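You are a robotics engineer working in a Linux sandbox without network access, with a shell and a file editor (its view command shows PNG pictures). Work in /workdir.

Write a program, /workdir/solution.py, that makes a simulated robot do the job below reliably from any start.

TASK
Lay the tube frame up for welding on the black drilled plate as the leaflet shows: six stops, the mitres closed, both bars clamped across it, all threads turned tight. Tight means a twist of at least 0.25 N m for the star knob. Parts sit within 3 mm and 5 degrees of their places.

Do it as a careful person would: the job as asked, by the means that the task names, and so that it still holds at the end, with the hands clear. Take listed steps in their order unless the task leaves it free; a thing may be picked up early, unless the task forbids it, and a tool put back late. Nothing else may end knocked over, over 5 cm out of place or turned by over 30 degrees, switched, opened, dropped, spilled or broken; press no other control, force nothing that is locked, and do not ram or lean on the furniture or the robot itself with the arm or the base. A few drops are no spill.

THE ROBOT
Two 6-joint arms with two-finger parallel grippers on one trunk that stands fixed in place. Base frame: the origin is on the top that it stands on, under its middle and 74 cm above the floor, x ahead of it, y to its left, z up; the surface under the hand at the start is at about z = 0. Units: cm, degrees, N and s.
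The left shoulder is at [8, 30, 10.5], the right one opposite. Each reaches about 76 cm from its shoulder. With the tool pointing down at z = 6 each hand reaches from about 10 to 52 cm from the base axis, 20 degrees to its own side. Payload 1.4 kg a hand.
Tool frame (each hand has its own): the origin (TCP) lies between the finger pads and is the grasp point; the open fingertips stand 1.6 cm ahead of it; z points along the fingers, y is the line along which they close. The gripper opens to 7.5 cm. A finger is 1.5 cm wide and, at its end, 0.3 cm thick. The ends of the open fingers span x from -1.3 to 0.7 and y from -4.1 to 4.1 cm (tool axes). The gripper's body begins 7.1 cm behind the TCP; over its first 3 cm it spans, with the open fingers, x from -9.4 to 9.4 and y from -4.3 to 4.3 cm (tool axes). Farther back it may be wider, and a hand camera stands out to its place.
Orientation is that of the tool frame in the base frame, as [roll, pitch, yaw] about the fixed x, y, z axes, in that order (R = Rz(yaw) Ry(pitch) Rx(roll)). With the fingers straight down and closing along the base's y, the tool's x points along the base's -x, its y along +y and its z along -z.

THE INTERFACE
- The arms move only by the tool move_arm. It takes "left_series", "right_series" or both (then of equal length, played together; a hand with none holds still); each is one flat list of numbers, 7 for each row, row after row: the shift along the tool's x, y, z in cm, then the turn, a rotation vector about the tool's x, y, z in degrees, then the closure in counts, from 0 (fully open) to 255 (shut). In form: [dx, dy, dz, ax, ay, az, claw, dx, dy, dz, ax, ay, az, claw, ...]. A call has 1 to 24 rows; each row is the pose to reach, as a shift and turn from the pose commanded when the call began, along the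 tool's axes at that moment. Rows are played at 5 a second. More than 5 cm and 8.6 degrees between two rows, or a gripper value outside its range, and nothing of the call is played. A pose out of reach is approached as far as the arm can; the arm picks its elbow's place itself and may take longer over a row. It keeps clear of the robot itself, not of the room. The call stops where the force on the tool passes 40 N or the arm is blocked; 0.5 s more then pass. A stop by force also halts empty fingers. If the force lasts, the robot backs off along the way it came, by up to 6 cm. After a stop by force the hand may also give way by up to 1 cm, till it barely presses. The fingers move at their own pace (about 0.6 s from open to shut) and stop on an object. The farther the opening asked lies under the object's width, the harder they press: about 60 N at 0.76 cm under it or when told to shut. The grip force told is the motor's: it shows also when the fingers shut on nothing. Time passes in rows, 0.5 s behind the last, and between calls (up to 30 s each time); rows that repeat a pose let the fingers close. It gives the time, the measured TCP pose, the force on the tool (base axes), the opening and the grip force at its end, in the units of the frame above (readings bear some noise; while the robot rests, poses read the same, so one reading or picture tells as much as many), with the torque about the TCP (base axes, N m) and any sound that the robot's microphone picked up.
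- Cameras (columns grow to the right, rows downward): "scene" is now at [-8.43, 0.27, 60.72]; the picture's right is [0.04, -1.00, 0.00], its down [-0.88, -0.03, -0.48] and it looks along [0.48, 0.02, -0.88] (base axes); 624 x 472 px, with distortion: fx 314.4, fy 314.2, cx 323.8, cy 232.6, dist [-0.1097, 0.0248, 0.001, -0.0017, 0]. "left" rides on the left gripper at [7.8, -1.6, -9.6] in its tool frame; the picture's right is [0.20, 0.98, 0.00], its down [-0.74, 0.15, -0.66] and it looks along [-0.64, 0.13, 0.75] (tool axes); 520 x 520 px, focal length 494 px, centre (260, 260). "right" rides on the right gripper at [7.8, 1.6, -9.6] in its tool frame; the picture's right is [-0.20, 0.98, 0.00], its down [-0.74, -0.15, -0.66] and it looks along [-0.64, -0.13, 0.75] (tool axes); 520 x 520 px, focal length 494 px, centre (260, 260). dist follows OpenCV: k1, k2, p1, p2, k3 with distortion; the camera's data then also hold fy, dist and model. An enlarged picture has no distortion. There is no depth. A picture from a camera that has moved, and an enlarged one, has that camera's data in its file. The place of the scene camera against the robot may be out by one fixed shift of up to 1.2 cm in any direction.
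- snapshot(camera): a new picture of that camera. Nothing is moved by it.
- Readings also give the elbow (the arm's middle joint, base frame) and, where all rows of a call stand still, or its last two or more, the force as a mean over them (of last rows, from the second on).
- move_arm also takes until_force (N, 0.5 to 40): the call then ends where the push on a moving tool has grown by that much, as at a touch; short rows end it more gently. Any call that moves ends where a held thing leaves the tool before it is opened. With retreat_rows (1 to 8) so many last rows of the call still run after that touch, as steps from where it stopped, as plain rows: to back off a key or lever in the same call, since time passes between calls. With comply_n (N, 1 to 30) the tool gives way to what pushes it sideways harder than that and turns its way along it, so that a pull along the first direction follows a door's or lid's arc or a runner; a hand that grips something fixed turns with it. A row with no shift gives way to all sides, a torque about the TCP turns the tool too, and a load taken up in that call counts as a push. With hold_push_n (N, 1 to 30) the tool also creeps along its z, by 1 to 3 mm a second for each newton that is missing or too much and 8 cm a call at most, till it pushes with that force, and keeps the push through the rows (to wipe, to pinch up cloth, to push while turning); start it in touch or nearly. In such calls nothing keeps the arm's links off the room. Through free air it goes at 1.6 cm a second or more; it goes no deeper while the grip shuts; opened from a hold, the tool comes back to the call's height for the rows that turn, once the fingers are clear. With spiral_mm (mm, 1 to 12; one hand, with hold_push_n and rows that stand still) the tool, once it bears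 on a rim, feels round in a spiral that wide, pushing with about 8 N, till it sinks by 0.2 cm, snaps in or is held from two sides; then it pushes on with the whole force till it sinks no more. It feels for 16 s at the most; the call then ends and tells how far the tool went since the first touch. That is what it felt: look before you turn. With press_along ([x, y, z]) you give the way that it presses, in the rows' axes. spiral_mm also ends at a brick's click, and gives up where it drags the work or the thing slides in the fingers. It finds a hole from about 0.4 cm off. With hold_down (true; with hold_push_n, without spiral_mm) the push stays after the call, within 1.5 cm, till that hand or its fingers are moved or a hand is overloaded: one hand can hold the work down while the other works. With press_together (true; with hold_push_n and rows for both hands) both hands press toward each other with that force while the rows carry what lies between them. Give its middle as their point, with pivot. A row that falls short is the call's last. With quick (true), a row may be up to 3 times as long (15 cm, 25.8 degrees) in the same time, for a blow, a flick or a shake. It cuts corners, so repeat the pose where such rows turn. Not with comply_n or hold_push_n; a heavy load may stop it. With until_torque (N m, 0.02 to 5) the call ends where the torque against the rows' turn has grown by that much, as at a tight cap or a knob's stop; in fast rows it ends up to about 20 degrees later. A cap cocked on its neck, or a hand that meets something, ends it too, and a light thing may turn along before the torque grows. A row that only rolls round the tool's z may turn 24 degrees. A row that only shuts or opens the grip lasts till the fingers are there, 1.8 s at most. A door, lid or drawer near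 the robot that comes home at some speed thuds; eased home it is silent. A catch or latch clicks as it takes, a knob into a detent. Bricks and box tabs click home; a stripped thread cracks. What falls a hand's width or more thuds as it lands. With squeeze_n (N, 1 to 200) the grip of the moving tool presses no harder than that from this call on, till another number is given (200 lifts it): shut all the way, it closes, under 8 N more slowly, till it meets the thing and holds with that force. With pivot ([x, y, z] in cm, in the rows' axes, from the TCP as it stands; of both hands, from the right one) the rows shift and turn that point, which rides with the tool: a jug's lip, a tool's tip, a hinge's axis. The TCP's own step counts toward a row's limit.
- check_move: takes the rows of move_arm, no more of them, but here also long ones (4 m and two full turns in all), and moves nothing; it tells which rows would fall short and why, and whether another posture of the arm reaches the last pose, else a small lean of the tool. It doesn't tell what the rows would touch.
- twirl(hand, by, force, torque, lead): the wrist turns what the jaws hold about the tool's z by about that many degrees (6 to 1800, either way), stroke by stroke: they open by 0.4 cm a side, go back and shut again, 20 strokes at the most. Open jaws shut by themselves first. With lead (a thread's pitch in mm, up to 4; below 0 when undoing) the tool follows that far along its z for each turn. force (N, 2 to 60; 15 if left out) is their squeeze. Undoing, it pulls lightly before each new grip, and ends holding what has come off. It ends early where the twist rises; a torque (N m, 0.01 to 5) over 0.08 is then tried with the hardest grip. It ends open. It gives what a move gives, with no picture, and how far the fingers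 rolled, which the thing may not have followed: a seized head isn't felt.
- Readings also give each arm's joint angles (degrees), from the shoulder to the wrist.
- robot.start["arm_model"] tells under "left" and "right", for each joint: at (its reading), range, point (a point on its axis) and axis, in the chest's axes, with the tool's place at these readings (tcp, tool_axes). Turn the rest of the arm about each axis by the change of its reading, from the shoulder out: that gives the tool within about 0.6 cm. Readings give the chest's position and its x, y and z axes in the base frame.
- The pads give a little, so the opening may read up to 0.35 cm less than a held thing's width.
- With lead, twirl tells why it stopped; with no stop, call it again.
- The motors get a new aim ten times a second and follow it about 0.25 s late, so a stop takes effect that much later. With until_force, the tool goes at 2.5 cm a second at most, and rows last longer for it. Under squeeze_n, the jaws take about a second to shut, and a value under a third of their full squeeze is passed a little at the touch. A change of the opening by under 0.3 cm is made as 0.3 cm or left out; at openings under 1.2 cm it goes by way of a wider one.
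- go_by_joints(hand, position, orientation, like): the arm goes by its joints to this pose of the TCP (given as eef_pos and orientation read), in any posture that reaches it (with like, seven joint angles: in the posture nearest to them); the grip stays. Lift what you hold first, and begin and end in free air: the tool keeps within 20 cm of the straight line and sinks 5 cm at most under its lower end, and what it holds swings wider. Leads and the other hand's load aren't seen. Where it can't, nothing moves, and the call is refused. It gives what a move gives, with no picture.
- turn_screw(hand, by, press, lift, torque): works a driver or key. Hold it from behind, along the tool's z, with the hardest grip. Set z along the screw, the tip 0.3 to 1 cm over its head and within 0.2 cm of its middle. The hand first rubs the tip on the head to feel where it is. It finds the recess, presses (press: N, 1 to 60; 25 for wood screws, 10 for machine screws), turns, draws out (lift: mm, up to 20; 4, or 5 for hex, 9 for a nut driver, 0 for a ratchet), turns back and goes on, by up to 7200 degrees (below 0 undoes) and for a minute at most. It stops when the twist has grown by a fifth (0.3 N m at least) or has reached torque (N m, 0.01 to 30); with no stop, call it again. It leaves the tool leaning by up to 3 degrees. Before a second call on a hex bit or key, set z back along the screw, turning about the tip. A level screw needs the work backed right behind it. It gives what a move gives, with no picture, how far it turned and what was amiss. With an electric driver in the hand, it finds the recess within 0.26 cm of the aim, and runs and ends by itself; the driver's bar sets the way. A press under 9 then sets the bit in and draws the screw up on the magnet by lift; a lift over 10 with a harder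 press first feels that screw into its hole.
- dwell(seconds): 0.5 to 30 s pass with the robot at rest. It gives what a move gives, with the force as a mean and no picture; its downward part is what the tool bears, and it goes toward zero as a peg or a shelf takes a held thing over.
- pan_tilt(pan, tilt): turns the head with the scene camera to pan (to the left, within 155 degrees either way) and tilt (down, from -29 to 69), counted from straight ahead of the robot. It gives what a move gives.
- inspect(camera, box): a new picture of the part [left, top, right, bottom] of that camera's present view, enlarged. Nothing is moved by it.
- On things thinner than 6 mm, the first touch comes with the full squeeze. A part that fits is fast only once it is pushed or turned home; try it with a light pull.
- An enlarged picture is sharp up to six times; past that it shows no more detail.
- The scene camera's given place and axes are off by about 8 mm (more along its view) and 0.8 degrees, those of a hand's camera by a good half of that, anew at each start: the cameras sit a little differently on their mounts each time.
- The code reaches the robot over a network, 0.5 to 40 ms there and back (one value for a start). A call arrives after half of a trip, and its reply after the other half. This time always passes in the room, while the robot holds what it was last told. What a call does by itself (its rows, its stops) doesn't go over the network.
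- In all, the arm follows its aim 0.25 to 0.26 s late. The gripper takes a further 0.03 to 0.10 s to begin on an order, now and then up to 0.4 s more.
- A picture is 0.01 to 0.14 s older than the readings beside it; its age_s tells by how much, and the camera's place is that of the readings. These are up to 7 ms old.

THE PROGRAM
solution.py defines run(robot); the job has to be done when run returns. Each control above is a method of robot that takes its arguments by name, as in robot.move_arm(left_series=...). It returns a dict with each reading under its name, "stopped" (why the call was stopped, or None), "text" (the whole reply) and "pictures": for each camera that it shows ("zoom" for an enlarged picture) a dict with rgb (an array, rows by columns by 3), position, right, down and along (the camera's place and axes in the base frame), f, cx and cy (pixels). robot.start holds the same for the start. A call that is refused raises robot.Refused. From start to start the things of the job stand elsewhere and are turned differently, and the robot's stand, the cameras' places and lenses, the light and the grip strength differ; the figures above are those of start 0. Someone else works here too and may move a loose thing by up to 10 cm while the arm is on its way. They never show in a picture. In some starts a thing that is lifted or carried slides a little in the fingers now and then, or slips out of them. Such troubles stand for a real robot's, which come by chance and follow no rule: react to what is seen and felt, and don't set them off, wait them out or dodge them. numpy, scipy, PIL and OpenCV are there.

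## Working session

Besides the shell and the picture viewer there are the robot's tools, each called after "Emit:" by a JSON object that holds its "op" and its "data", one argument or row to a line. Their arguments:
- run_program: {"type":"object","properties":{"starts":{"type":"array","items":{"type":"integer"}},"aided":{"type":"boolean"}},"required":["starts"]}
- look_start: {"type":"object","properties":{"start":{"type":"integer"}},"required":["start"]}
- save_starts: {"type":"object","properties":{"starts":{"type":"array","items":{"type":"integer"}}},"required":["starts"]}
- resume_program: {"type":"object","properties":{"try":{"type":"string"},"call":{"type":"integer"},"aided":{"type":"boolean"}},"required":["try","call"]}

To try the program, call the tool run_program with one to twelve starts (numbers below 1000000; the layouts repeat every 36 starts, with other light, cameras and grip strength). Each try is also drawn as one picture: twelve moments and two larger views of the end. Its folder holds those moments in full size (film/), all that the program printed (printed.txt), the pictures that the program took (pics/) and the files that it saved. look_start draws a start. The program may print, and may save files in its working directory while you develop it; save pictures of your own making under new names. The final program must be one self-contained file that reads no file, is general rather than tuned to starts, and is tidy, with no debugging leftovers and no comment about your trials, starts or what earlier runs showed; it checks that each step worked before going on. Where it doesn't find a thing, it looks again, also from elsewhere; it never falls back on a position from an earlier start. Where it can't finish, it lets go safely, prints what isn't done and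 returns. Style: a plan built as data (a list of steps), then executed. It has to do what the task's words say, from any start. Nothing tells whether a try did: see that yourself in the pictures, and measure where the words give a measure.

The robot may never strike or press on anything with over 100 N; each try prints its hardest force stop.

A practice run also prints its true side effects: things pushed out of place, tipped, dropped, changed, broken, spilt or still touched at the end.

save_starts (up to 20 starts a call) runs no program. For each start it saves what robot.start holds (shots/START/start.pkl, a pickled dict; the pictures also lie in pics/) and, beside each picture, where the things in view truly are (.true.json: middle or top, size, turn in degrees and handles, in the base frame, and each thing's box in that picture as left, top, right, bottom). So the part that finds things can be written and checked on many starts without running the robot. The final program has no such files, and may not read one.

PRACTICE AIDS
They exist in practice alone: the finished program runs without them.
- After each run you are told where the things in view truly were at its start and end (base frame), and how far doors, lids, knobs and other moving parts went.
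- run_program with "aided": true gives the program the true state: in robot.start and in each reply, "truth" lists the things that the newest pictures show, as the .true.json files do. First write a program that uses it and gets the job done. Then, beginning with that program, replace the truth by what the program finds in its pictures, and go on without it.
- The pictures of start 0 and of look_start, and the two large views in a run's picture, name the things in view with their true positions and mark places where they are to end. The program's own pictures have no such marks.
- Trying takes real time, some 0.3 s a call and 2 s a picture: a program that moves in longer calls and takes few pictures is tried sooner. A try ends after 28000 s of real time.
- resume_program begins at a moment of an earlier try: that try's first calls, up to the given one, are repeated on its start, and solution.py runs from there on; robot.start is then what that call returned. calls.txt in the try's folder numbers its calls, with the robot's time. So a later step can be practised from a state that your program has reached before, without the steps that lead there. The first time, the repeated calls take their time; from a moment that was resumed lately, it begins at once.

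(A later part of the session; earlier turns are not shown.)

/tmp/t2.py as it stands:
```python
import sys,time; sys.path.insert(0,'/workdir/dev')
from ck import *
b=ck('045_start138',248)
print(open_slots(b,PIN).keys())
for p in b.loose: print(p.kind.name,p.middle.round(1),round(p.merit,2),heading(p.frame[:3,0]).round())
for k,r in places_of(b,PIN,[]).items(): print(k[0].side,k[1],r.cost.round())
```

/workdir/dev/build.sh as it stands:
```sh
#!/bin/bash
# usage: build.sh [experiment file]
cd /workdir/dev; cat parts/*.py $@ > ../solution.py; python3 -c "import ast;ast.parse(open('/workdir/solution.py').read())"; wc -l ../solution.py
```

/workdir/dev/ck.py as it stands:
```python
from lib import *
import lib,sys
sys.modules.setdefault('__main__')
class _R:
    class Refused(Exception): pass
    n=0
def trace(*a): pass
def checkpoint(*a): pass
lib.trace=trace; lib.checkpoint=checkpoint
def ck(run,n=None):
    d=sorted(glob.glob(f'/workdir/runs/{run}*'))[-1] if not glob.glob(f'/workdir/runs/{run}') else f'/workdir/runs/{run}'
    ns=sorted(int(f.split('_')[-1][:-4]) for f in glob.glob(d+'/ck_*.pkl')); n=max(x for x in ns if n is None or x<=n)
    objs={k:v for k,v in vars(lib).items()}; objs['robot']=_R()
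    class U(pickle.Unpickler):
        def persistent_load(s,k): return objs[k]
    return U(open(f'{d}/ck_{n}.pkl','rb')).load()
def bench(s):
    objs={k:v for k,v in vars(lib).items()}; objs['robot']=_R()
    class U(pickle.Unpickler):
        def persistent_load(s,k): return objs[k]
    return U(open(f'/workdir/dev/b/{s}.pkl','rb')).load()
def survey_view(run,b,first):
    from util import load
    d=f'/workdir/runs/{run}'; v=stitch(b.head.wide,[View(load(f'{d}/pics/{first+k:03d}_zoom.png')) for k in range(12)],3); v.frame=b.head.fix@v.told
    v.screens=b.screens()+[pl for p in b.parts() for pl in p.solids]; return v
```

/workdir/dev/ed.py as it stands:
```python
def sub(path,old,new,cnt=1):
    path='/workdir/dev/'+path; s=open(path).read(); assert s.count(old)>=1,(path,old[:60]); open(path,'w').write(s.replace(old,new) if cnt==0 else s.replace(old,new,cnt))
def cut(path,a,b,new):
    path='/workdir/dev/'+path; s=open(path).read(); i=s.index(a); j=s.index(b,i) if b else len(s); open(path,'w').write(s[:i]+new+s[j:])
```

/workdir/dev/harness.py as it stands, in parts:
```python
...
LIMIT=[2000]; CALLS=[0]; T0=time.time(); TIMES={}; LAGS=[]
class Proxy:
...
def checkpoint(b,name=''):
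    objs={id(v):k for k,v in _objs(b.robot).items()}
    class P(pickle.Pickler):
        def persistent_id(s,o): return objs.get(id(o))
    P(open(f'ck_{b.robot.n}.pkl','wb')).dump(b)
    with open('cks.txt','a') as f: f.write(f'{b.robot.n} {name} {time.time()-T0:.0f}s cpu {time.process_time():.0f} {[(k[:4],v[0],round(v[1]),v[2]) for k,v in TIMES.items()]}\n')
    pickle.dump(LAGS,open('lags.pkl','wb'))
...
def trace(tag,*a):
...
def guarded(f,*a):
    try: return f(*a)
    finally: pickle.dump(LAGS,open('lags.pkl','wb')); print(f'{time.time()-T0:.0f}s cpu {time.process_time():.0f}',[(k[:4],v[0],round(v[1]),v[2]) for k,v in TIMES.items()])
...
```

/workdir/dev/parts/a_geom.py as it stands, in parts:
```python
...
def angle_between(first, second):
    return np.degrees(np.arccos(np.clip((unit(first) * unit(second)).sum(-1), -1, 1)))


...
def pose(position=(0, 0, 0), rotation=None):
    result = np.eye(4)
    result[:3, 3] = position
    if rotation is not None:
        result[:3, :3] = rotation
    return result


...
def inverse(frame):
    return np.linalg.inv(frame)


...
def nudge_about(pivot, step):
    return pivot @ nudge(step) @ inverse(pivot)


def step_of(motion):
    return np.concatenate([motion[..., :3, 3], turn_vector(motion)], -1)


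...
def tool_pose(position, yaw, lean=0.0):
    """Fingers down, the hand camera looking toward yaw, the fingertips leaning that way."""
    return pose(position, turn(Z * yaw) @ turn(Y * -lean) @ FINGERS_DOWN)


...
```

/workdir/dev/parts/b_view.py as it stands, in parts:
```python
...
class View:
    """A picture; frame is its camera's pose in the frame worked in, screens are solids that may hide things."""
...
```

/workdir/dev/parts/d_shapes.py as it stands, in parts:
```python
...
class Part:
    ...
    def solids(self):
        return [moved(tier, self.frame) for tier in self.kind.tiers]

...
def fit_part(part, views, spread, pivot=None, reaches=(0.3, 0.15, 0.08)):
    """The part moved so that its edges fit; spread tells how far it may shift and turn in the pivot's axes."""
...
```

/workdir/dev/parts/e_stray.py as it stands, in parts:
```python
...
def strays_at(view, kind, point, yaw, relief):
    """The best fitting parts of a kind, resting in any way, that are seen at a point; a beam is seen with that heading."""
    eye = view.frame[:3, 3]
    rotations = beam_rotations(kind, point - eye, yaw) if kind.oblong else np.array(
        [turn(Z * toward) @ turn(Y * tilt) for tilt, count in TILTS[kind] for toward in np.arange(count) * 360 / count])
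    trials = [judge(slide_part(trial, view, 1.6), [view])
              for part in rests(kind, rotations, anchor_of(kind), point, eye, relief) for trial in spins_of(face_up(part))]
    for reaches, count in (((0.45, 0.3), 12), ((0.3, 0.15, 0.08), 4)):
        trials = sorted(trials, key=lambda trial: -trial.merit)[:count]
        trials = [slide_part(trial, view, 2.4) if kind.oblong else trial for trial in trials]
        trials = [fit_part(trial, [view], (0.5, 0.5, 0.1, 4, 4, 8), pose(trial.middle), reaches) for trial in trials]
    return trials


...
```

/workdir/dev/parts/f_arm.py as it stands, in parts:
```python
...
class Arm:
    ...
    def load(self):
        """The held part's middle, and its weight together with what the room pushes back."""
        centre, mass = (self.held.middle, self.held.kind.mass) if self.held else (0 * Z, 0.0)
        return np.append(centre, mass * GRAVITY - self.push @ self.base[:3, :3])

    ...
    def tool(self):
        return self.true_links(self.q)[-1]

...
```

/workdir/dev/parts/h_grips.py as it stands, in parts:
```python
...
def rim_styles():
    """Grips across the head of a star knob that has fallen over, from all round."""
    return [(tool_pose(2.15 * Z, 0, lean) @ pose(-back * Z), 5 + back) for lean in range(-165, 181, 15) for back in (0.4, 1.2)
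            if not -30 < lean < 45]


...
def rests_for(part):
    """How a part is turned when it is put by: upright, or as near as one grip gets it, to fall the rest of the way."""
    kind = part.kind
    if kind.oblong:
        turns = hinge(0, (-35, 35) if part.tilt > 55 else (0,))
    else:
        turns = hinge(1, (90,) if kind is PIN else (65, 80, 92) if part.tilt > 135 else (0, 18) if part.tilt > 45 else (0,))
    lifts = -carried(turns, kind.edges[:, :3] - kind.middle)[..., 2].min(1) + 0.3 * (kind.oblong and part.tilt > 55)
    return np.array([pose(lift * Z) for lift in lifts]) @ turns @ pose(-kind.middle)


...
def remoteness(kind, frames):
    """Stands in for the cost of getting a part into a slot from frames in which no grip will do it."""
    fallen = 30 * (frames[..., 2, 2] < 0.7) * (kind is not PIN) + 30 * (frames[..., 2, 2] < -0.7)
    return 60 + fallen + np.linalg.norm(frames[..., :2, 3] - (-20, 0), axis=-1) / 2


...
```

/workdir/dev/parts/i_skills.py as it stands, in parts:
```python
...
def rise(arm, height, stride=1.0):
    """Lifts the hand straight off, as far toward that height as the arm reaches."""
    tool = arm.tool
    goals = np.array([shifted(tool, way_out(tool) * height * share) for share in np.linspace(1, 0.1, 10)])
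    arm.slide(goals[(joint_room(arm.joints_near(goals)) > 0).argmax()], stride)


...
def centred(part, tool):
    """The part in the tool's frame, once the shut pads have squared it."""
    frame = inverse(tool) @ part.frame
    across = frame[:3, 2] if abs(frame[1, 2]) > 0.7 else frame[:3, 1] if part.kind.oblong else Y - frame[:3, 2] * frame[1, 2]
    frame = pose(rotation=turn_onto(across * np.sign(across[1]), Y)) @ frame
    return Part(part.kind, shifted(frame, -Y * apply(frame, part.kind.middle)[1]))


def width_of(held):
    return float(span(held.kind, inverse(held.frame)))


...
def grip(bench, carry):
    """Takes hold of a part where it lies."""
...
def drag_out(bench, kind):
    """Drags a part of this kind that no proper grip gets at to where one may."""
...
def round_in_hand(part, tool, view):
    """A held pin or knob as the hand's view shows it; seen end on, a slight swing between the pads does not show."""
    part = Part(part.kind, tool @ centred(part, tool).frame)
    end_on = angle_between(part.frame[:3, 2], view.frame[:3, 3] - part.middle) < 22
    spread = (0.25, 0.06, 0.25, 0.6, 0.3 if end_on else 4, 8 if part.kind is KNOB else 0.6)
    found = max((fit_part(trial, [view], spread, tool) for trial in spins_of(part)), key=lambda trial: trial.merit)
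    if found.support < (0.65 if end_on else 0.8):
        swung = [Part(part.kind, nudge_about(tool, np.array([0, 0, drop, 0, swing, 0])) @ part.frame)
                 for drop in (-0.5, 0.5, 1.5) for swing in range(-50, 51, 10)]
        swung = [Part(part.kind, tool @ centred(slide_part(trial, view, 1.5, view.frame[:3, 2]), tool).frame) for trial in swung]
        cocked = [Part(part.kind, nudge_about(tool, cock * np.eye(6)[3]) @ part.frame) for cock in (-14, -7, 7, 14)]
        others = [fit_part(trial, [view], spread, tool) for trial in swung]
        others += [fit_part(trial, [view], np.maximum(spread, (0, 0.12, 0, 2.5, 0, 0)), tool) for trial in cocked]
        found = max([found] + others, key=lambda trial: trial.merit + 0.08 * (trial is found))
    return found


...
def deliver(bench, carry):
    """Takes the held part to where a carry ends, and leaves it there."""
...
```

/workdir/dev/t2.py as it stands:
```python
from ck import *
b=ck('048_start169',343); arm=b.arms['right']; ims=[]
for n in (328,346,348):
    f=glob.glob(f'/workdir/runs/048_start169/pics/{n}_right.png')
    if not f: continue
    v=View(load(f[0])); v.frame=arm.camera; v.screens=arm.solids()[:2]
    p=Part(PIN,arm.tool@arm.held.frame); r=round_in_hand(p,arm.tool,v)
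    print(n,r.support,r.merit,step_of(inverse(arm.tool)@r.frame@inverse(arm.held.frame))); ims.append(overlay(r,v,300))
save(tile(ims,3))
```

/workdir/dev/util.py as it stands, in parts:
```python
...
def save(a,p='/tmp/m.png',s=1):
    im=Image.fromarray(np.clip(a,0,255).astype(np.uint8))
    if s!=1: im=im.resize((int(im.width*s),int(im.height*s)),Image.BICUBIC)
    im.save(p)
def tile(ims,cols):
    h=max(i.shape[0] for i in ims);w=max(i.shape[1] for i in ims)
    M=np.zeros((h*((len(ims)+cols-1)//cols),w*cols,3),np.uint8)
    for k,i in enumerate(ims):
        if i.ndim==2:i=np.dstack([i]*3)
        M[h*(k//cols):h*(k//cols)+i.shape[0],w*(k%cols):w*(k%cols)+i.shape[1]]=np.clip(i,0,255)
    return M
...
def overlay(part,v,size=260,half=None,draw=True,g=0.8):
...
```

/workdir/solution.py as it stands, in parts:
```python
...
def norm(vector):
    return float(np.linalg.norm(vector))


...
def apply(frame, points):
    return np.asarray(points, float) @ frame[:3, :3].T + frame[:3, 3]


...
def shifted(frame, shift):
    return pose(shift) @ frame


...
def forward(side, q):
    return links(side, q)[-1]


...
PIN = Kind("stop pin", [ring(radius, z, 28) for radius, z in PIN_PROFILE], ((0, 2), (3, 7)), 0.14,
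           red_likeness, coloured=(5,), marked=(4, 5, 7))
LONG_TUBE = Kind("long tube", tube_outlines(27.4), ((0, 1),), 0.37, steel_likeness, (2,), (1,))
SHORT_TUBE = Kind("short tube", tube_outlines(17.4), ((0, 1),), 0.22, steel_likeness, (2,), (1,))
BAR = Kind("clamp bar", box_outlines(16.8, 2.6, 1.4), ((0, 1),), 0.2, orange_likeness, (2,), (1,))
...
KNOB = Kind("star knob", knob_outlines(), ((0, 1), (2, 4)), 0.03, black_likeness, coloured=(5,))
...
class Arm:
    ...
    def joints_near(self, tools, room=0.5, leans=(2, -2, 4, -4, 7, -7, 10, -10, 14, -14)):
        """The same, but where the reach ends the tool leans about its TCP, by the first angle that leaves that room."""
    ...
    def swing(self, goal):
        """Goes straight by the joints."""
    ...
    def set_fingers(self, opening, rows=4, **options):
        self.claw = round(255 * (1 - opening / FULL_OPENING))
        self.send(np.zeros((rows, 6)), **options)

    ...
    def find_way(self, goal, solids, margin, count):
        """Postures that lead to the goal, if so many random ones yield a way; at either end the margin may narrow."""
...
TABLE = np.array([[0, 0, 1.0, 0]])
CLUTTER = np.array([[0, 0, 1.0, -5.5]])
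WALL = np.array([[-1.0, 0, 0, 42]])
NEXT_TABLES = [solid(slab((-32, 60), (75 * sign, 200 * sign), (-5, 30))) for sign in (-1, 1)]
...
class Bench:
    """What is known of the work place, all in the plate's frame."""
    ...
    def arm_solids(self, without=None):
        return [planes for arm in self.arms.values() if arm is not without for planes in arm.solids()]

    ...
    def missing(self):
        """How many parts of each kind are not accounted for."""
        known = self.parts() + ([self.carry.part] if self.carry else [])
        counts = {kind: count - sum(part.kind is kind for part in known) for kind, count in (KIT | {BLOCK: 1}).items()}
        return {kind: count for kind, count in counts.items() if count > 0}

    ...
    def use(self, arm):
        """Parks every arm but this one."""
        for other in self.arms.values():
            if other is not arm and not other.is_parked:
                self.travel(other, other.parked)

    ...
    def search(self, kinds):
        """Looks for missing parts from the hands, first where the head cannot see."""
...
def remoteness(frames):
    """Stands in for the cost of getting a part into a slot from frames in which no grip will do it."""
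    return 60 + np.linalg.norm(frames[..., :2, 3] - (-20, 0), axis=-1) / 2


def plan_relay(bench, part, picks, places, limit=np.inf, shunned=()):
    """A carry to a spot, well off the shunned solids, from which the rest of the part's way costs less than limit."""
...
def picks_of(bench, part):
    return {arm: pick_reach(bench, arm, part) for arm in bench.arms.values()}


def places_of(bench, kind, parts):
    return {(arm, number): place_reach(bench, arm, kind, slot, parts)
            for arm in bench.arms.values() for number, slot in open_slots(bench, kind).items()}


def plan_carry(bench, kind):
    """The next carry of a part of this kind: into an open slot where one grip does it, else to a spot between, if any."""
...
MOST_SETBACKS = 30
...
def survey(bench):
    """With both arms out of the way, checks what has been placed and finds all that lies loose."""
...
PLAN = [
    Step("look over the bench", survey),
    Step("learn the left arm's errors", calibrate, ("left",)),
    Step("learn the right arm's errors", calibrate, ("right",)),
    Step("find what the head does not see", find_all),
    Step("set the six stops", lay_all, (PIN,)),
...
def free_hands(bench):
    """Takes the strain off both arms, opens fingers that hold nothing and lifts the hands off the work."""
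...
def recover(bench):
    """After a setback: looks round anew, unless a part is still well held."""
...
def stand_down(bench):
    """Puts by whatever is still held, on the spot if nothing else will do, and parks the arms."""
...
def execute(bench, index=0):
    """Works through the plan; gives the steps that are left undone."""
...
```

```bash
cd /workdir/dev; python3 - <<'EOF'
from ed import *
sub('parts/h_grips.py','''(90,) if kind is PIN else (65, 80, 92) if part.tilt > 135 else (0, 18) if part.tilt > 45 else (0,))''',
 '''[90] if kind is PIN else [0] + [tilt for tilt in (18, 55, 90, 100) if 20 < part.tilt - tilt < 100])''')
sub('parts/h_grips.py','''    fallen = 30 * (frames[..., 2, 2] < 0.7) * (kind is not PIN) + 30 * (frames[..., 2, 2] < -0.7)
    return 60 + fallen + np''','''    tilts = angle_between(frames[..., :3, 2], Z)
    return 60 + tilts * (tilts > (135 if kind is PIN else 45)) / 2 + np''')
sub('parts/h_grips.py','''for lean in range(-165, 181, 15) for back in (0.4, 1.2)
            if not -30 < lean < 45]''','''for lean in range(45, 330, 10) for back in (0.4, 1.0)]''')
sub('t2.py','(328,346,348)','(389,391,393,404)')
EOF
export OMP_NUM_THREADS=1; (timeout 570 python3 rp.py "159/535 174/306 177/328 179/461" > /tmp/s0.txt 2>&1; python3 t2.py >> /tmp/s0.txt)& timeout 570 python3 rp.py "clamp bar" 0 > /tmp/s1.txt 2>&1; wait; echo; cat /tmp/s0.txt /tmp/s1.txt | cut -c1-200
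```

```text
159/535 star  t180 [-22 -30   2] 19s false[] miss[] | t179 m0.81 1s NO CARRY picks [None, None]
174/306 star  t180 [  5 -10   6] 21s false[] miss[] | t177 m0.86 1s NO CARRY picks [None, None]
177/328 star  t90 [-7 35  2] 28s false[] miss[] | t91 m0.72 14s left nNone cost 111 to tilt 55 hand 6>30
179/461 star  t180 [  9 -40   2] 30s false[] miss[] | t179 m0.90 1s NO CARRY picks [None, None]
389 0.6 0.5640062910078533 [-0.217 -0.053  0.332  0.412 -0.019  0.099]
391 0.6075949367088608 0.5707616874140202 [-0.217 -0.062  0.334 -0.002 -0.142 -0.013]
393 0.65 0.6110068152585078 [-0.215 -0.054  0.329  0.318 -0.091  0.074]
404 0.6153846153846154 0.5734571334557768 [-0.24  -0.151  0.372 -5.29   0.104  0.172]
159/466 clamp t14 [  1 -35   3] 18s false['star 0.75'] miss[] | t15 m0.93 1s right n0 cost 11 to tilt 0 hand 11>25
165/773 clamp t160 [  1 -21   1] 59s false['short0.62', 'star 0.71'] miss[] | t0 m0.51 1s NO CARRY picks [None, None]
170/468 clamp t3 [  8 -11  11] 56s false['short0.67'] miss['long ', 'clamp']
173/457 clamp t0 [ 12 -16   5] 47s false['star 0.74', 'star 0.72'] miss[] | t0 m0.96 0s right n0 cost 16 to tilt 0 hand 20>20
174/471 clamp t170 [-1  3  7] 72s false[] miss['long '] | t3 m0.61 0s left n1 cost 12 to tilt 0 hand 11>10
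176/564 clamp t0 [ 0 -7  8] 76s false['short0.68'] miss[] | t1 m0.86 1s left n1 cost 11 to tilt 0 hand 1>0
177/443 clamp t93 [12 -1  6] 44s false[] miss['long '] | t87 m0.88 2s left nNone cost 53 to tilt 35 hand 12>59
178/566 clamp t13 [ 4 -7  7] 36s false[] miss['clamp']
179/562 clamp t180 [1 1 8] 39s false[] miss[] | t1 m0.78 1s left n1 cost 11 to tilt 0 hand 9>10
```

View /tmp/m.png

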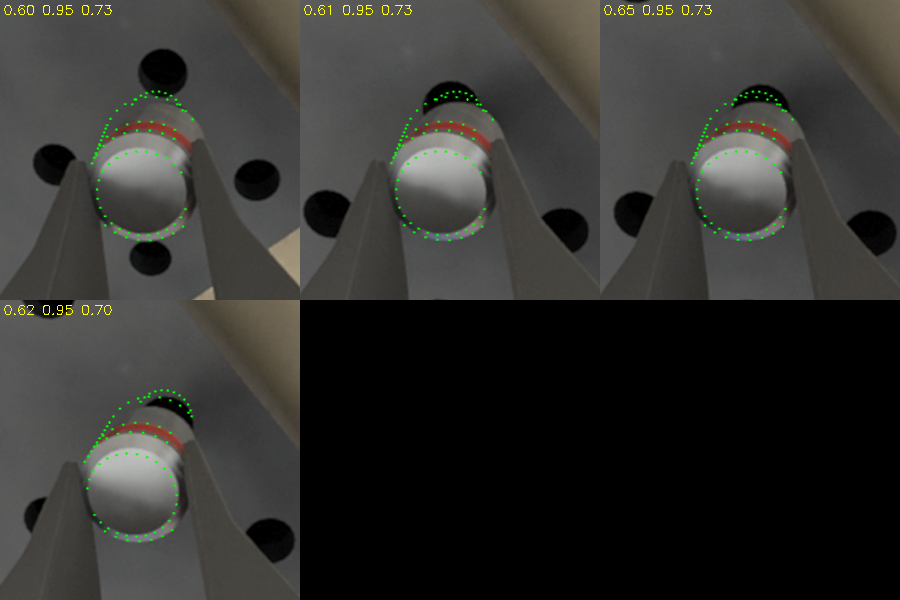

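```bash
cd /workdir/dev; python3 - <<'EOF'
from ed import *
sub('parts/h_grips.py','''tool_pose(2.15 * Z, 0, lean) @ pose(-back * Z), 5 + back) for lean in range(45, 330, 10) for back in (0.4, 1.0)]''','''tool_pose(1.85 * Z, 0, lean) @ pose(-back * Z), 5 + back) for lean in range(45, 330, 10) for back in (0.4, 1.15)]''')
sub('parts/e_stray.py','(0.5, 0.5, 0.1, 4, 4, 8)','(0.5, 0.5, 0.05, 4, 4, 8)')
EOF
cat > t3.py <<'EOF'
from ck import *
b=ck('048_start169',343); arm=b.arms['right']; ims=[]; rng=np.random.default_rng(0)
for n in (389,393,404):
    v=View(load(f'/workdir/runs/048_start169/pics/{n}_right.png')); v.frame=arm.camera; v.screens=arm.solids()[:2]
    p=Part(PIN,arm.tool@centred(Part(PIN,arm.tool@arm.held.frame),arm.tool).frame)
    R=[fit_part(Part(PIN,nudge_about(arm.tool,rng.normal(0,1,6)*(0.25,0.15,0.3,7,7,0))@p.frame),[v],(0.25,0.2,0.25,4,4,0.6),arm.tool) for _ in range(150)]
    R.sort(key=lambda r:-r.support)
    for r in R[:3]: print(n,round(r.support,2),step_of(inverse(arm.tool)@r.frame@inverse(p.frame)@arm.tool).round(2))
    ims.append(overlay(R[0],v,300))
save(tile(ims,3))
print(arm.held.frame.round(2))
EOF
export OMP_NUM_THREADS=1; timeout 570 python3 rp.py "159/535 174/306 179/461" & python3 t3.py; wait
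```

```text
389 0.89 [-0.15 -0.06  0.38 -2.91 -4.7   0.11]
389 0.89 [-0.15 -0.06  0.36 -3.24 -4.95  0.03]
389 0.89 [-0.16 -0.07  0.4  -4.18 -5.36  0.16]
393 0.88 [-0.11 -0.04  0.31 -3.17 -4.49  0.12]
393 0.87 [-0.13 -0.06  0.33 -3.44 -4.48  0.06]
393 0.87 [-0.11 -0.05  0.31 -3.44 -4.53  0.09]
404 0.95 [ -0.23  -0.04   0.56   5.09 -12.08   0.43]
404 0.91 [ -0.2   -0.04   0.51   4.67 -12.05   0.11]
404 0.89 [ -0.25  -0.06   0.6    2.93 -12.79  -0.14]
[[-0.93  0.25  0.26 -1.17]
 [ 0.26  0.97 -0.01  0.11]
 [-0.25  0.06 -0.97  5.55]
 [ 0.    0.    0.    1.  ]]
159/535 star  t180 [-22 -30   2] 21s false[] miss[] | t179 m0.81 6s left nNone cost 140 to tilt 100 hand 45>35
174/306 star  t180 [  5 -10   6] 23s false[] miss[] | t177 m0.85 6s left nNone cost 145 to tilt 100 hand 47>35
179/461 star  t180 [  9 -40   2] 29s false[] miss[] | t179 m0.90 2s right nNone cost 145 to tilt 100 hand 46>35
```

View /tmp/m.png

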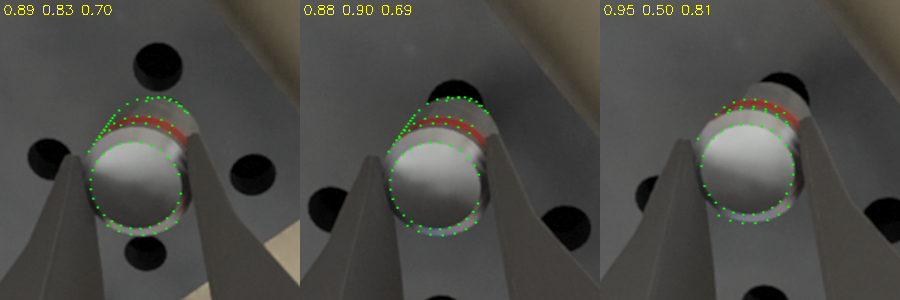

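```bash
cd /workdir/dev; python3 - <<'EOF'
from ed import *
sub('parts/i_skills.py','''        cocked = [Part(part.kind, nudge_about(tool, cock * np.eye(6)[3]) @ part.frame) for cock in (-14, -7, 7, 14)]
''','''        cocked = [Part(part.kind, nudge_about(tool, np.array([0, 0, 0.15, cock, swing, 0])) @ found.frame)
                  for cock in (-12, -4, 4, 12) for swing in (-5, 0, 5)]
''')
sub('parts/i_skills.py','np.maximum(spread, (0, 0.12, 0, 2.5, 0, 0))','np.maximum(spread, (0, 0.15, 0, 3, 3, 0))')
EOF
cat > expR.py <<'EOF'

LIMIT[0]=1000; MOST_SETBACKS=12
def _drop(robot,b,kind,rng):
    carry=plan_carry(b,kind)
    if not carry: return
    grip(b,carry); arm=carry.arm; rise(arm,6.0)
    goal=arm.joints_near(np.array([shifted(carry.release,6*Z)]))[0]
    solids=b.solids()+b.arm_solids(arm)+[TABLE,CLUTTER,WALL,*NEXT_TABLES]
    way=arm.find_way(goal,solids,2.0,60) or arm.find_way(goal,solids,1.0,150) or [arm.q+0.5]
    pts=np.vstack([np.linspace(p,q,20) for p,q in zip([arm.q]+way,way)]); L=np.r_[0,np.cumsum(np.linalg.norm(np.diff(forward(arm.side,pts)[:,:3,3],axis=0),axis=1))]
    k=min(np.searchsorted(L,L[-1]*rng.uniform(0.15,0.9)),len(pts)-1)
    for q in way[:k//20]+[pts[k]]: arm.swing(q)
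    w=width_of(arm.held); arm.held=b.carry=None
    k2=min(np.searchsorted(L,L[k]+9),len(pts)-1,k//20*20+19)
    if k2>k: arm.claw=round(255*(1-(w+0.6)/7.5)); arm.swing(pts[k2])
    else: arm.set_fingers(w+0.5)
    robot.dwell(seconds=2); arm.set_fingers(7.0); rise(arm,3.0)
def _truth(robot,b,kind):
    t=robot.snapshot(camera='scene').get('truth') or []
    names={'stop p':PIN,'long m':LONG_TUBE,'short ':SHORT_TUBE,'orange':BAR,'star k':KNOB}
    return [(*apply(b.base,x['centre']).round(1).tolist(),x.get('tilt')) for x in t if names.get(x['name'][:6]) is kind]
def _recover(robot,b,kind):
    """drop one, then bring it to the plate (beams: slot-like spot is skipped), stop when a direct carry from a flat lie is planned"""
    n=0; troubled=True
    for _ in range(10):
        try:
            if troubled: recover(b); troubled=False; checkpoint(b,'recovered '+kind.name)
            if not b.carry and kind in b.missing(): b.search([kind])
            odd=[p for p in b.loose if p.kind is kind and (p.tilt>8 or p.frame[2,3]>1.5)]
            if not odd and not b.carry: return n
            p=b.carry.part if b.carry else odd[0]
            carry=plan_relay(b,p,picks_of(b,p),places_of(b,kind,[p]),np.inf if b.carry or p.tilt<45 else remoteness(kind,p.frame)-2)
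            if not carry:
                trace('nocarry',p.middle,p.tilt); keep=[o for o in b.loose if o.kind is kind and o is not p]; b.loose=[o for o in b.loose if o not in keep]
                try: drag_out(b,kind)
                finally: b.loose+=keep
                survey(b); continue
            trace("carry", kind.name, carry.arm.side, carry.cost, carry.part.middle, carry.part.tilt, carry.slot[:3, 3], angle_between(carry.slot[:3,2],Z),carry.opening)
            if not b.carry:
                try: grip(b,carry)
                except Barred as e: trace('BARRED',e); continue
                rise(carry.arm,6.0)
            deliver(b,carry); n+=1
            if kind is not PIN and carry.slot[2,2]<0.99: survey(b)
        except (Setback,robot.Refused) as e:
            trace('SETBACK',e); print(' ',str(e)[:50]); troubled=True
    return -1
def _run(robot):
    s=int(sum(abs(x) for x in robot.start['left_joint angles']+robot.start['left_eef_pos']+robot.start['right_eef_pos'])*1000); rng=np.random.default_rng(s)
    b=Bench(robot); PLAN[4:]=[]; execute(b,0)
    kinds=[KNOB,[LONG_TUBE,SHORT_TUBE][rng.integers(2)],BAR,KNOB,SHORT_TUBE,BAR]
    for kind in kinds:
        if robot.n>520: break
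        try: _drop(robot,b,kind,rng)
        except (Setback,robot.Refused) as e:
            print('trouble',kind.name,str(e)[:60]); free_hands(b)
            if b.carry: stand_down(b)
        b.use(None); t0=_truth(robot,b,kind); trace('DROPPED',kind.name,t0); c=robot.n; n=_recover(robot,b,kind)
        if b.carry: stand_down(b)
        b.use(None); t1=_truth(robot,b,kind); print(kind.name[:5],c,[x for x in t0 if x not in t1],'->',[x for x in t1 if x not in t0 or x[3] not in (0,180) or x[2]>2],n)
def run(robot): guarded(_run,Proxy(robot))
EOF
OMP_NUM_THREADS=1 python3 t2.py; cp -r parts parts_bak10; ./build.sh harness.py expR.py; python3 -m pyflakes ../solution.py 2>&1 | head
```

```text
389 0.8873239436619719 0.8221048354043935 [-0.174 -0.125  0.425 -4.418 -6.568  0.074]
391 0.8055555555555556 0.7484371365948402 [-0.148 -0.116  0.377 -3.802 -5.683 -0.042]
393 0.65 0.6110068152585078 [-0.215 -0.054  0.329  0.318 -0.091  0.074]
404 0.7012987012987013 0.6554150785509089 [-0.032 -0.076  0.218 -4.737 -3.346  0.003]
3024 ../solution.py
python3.13: No module named pyflakes
```

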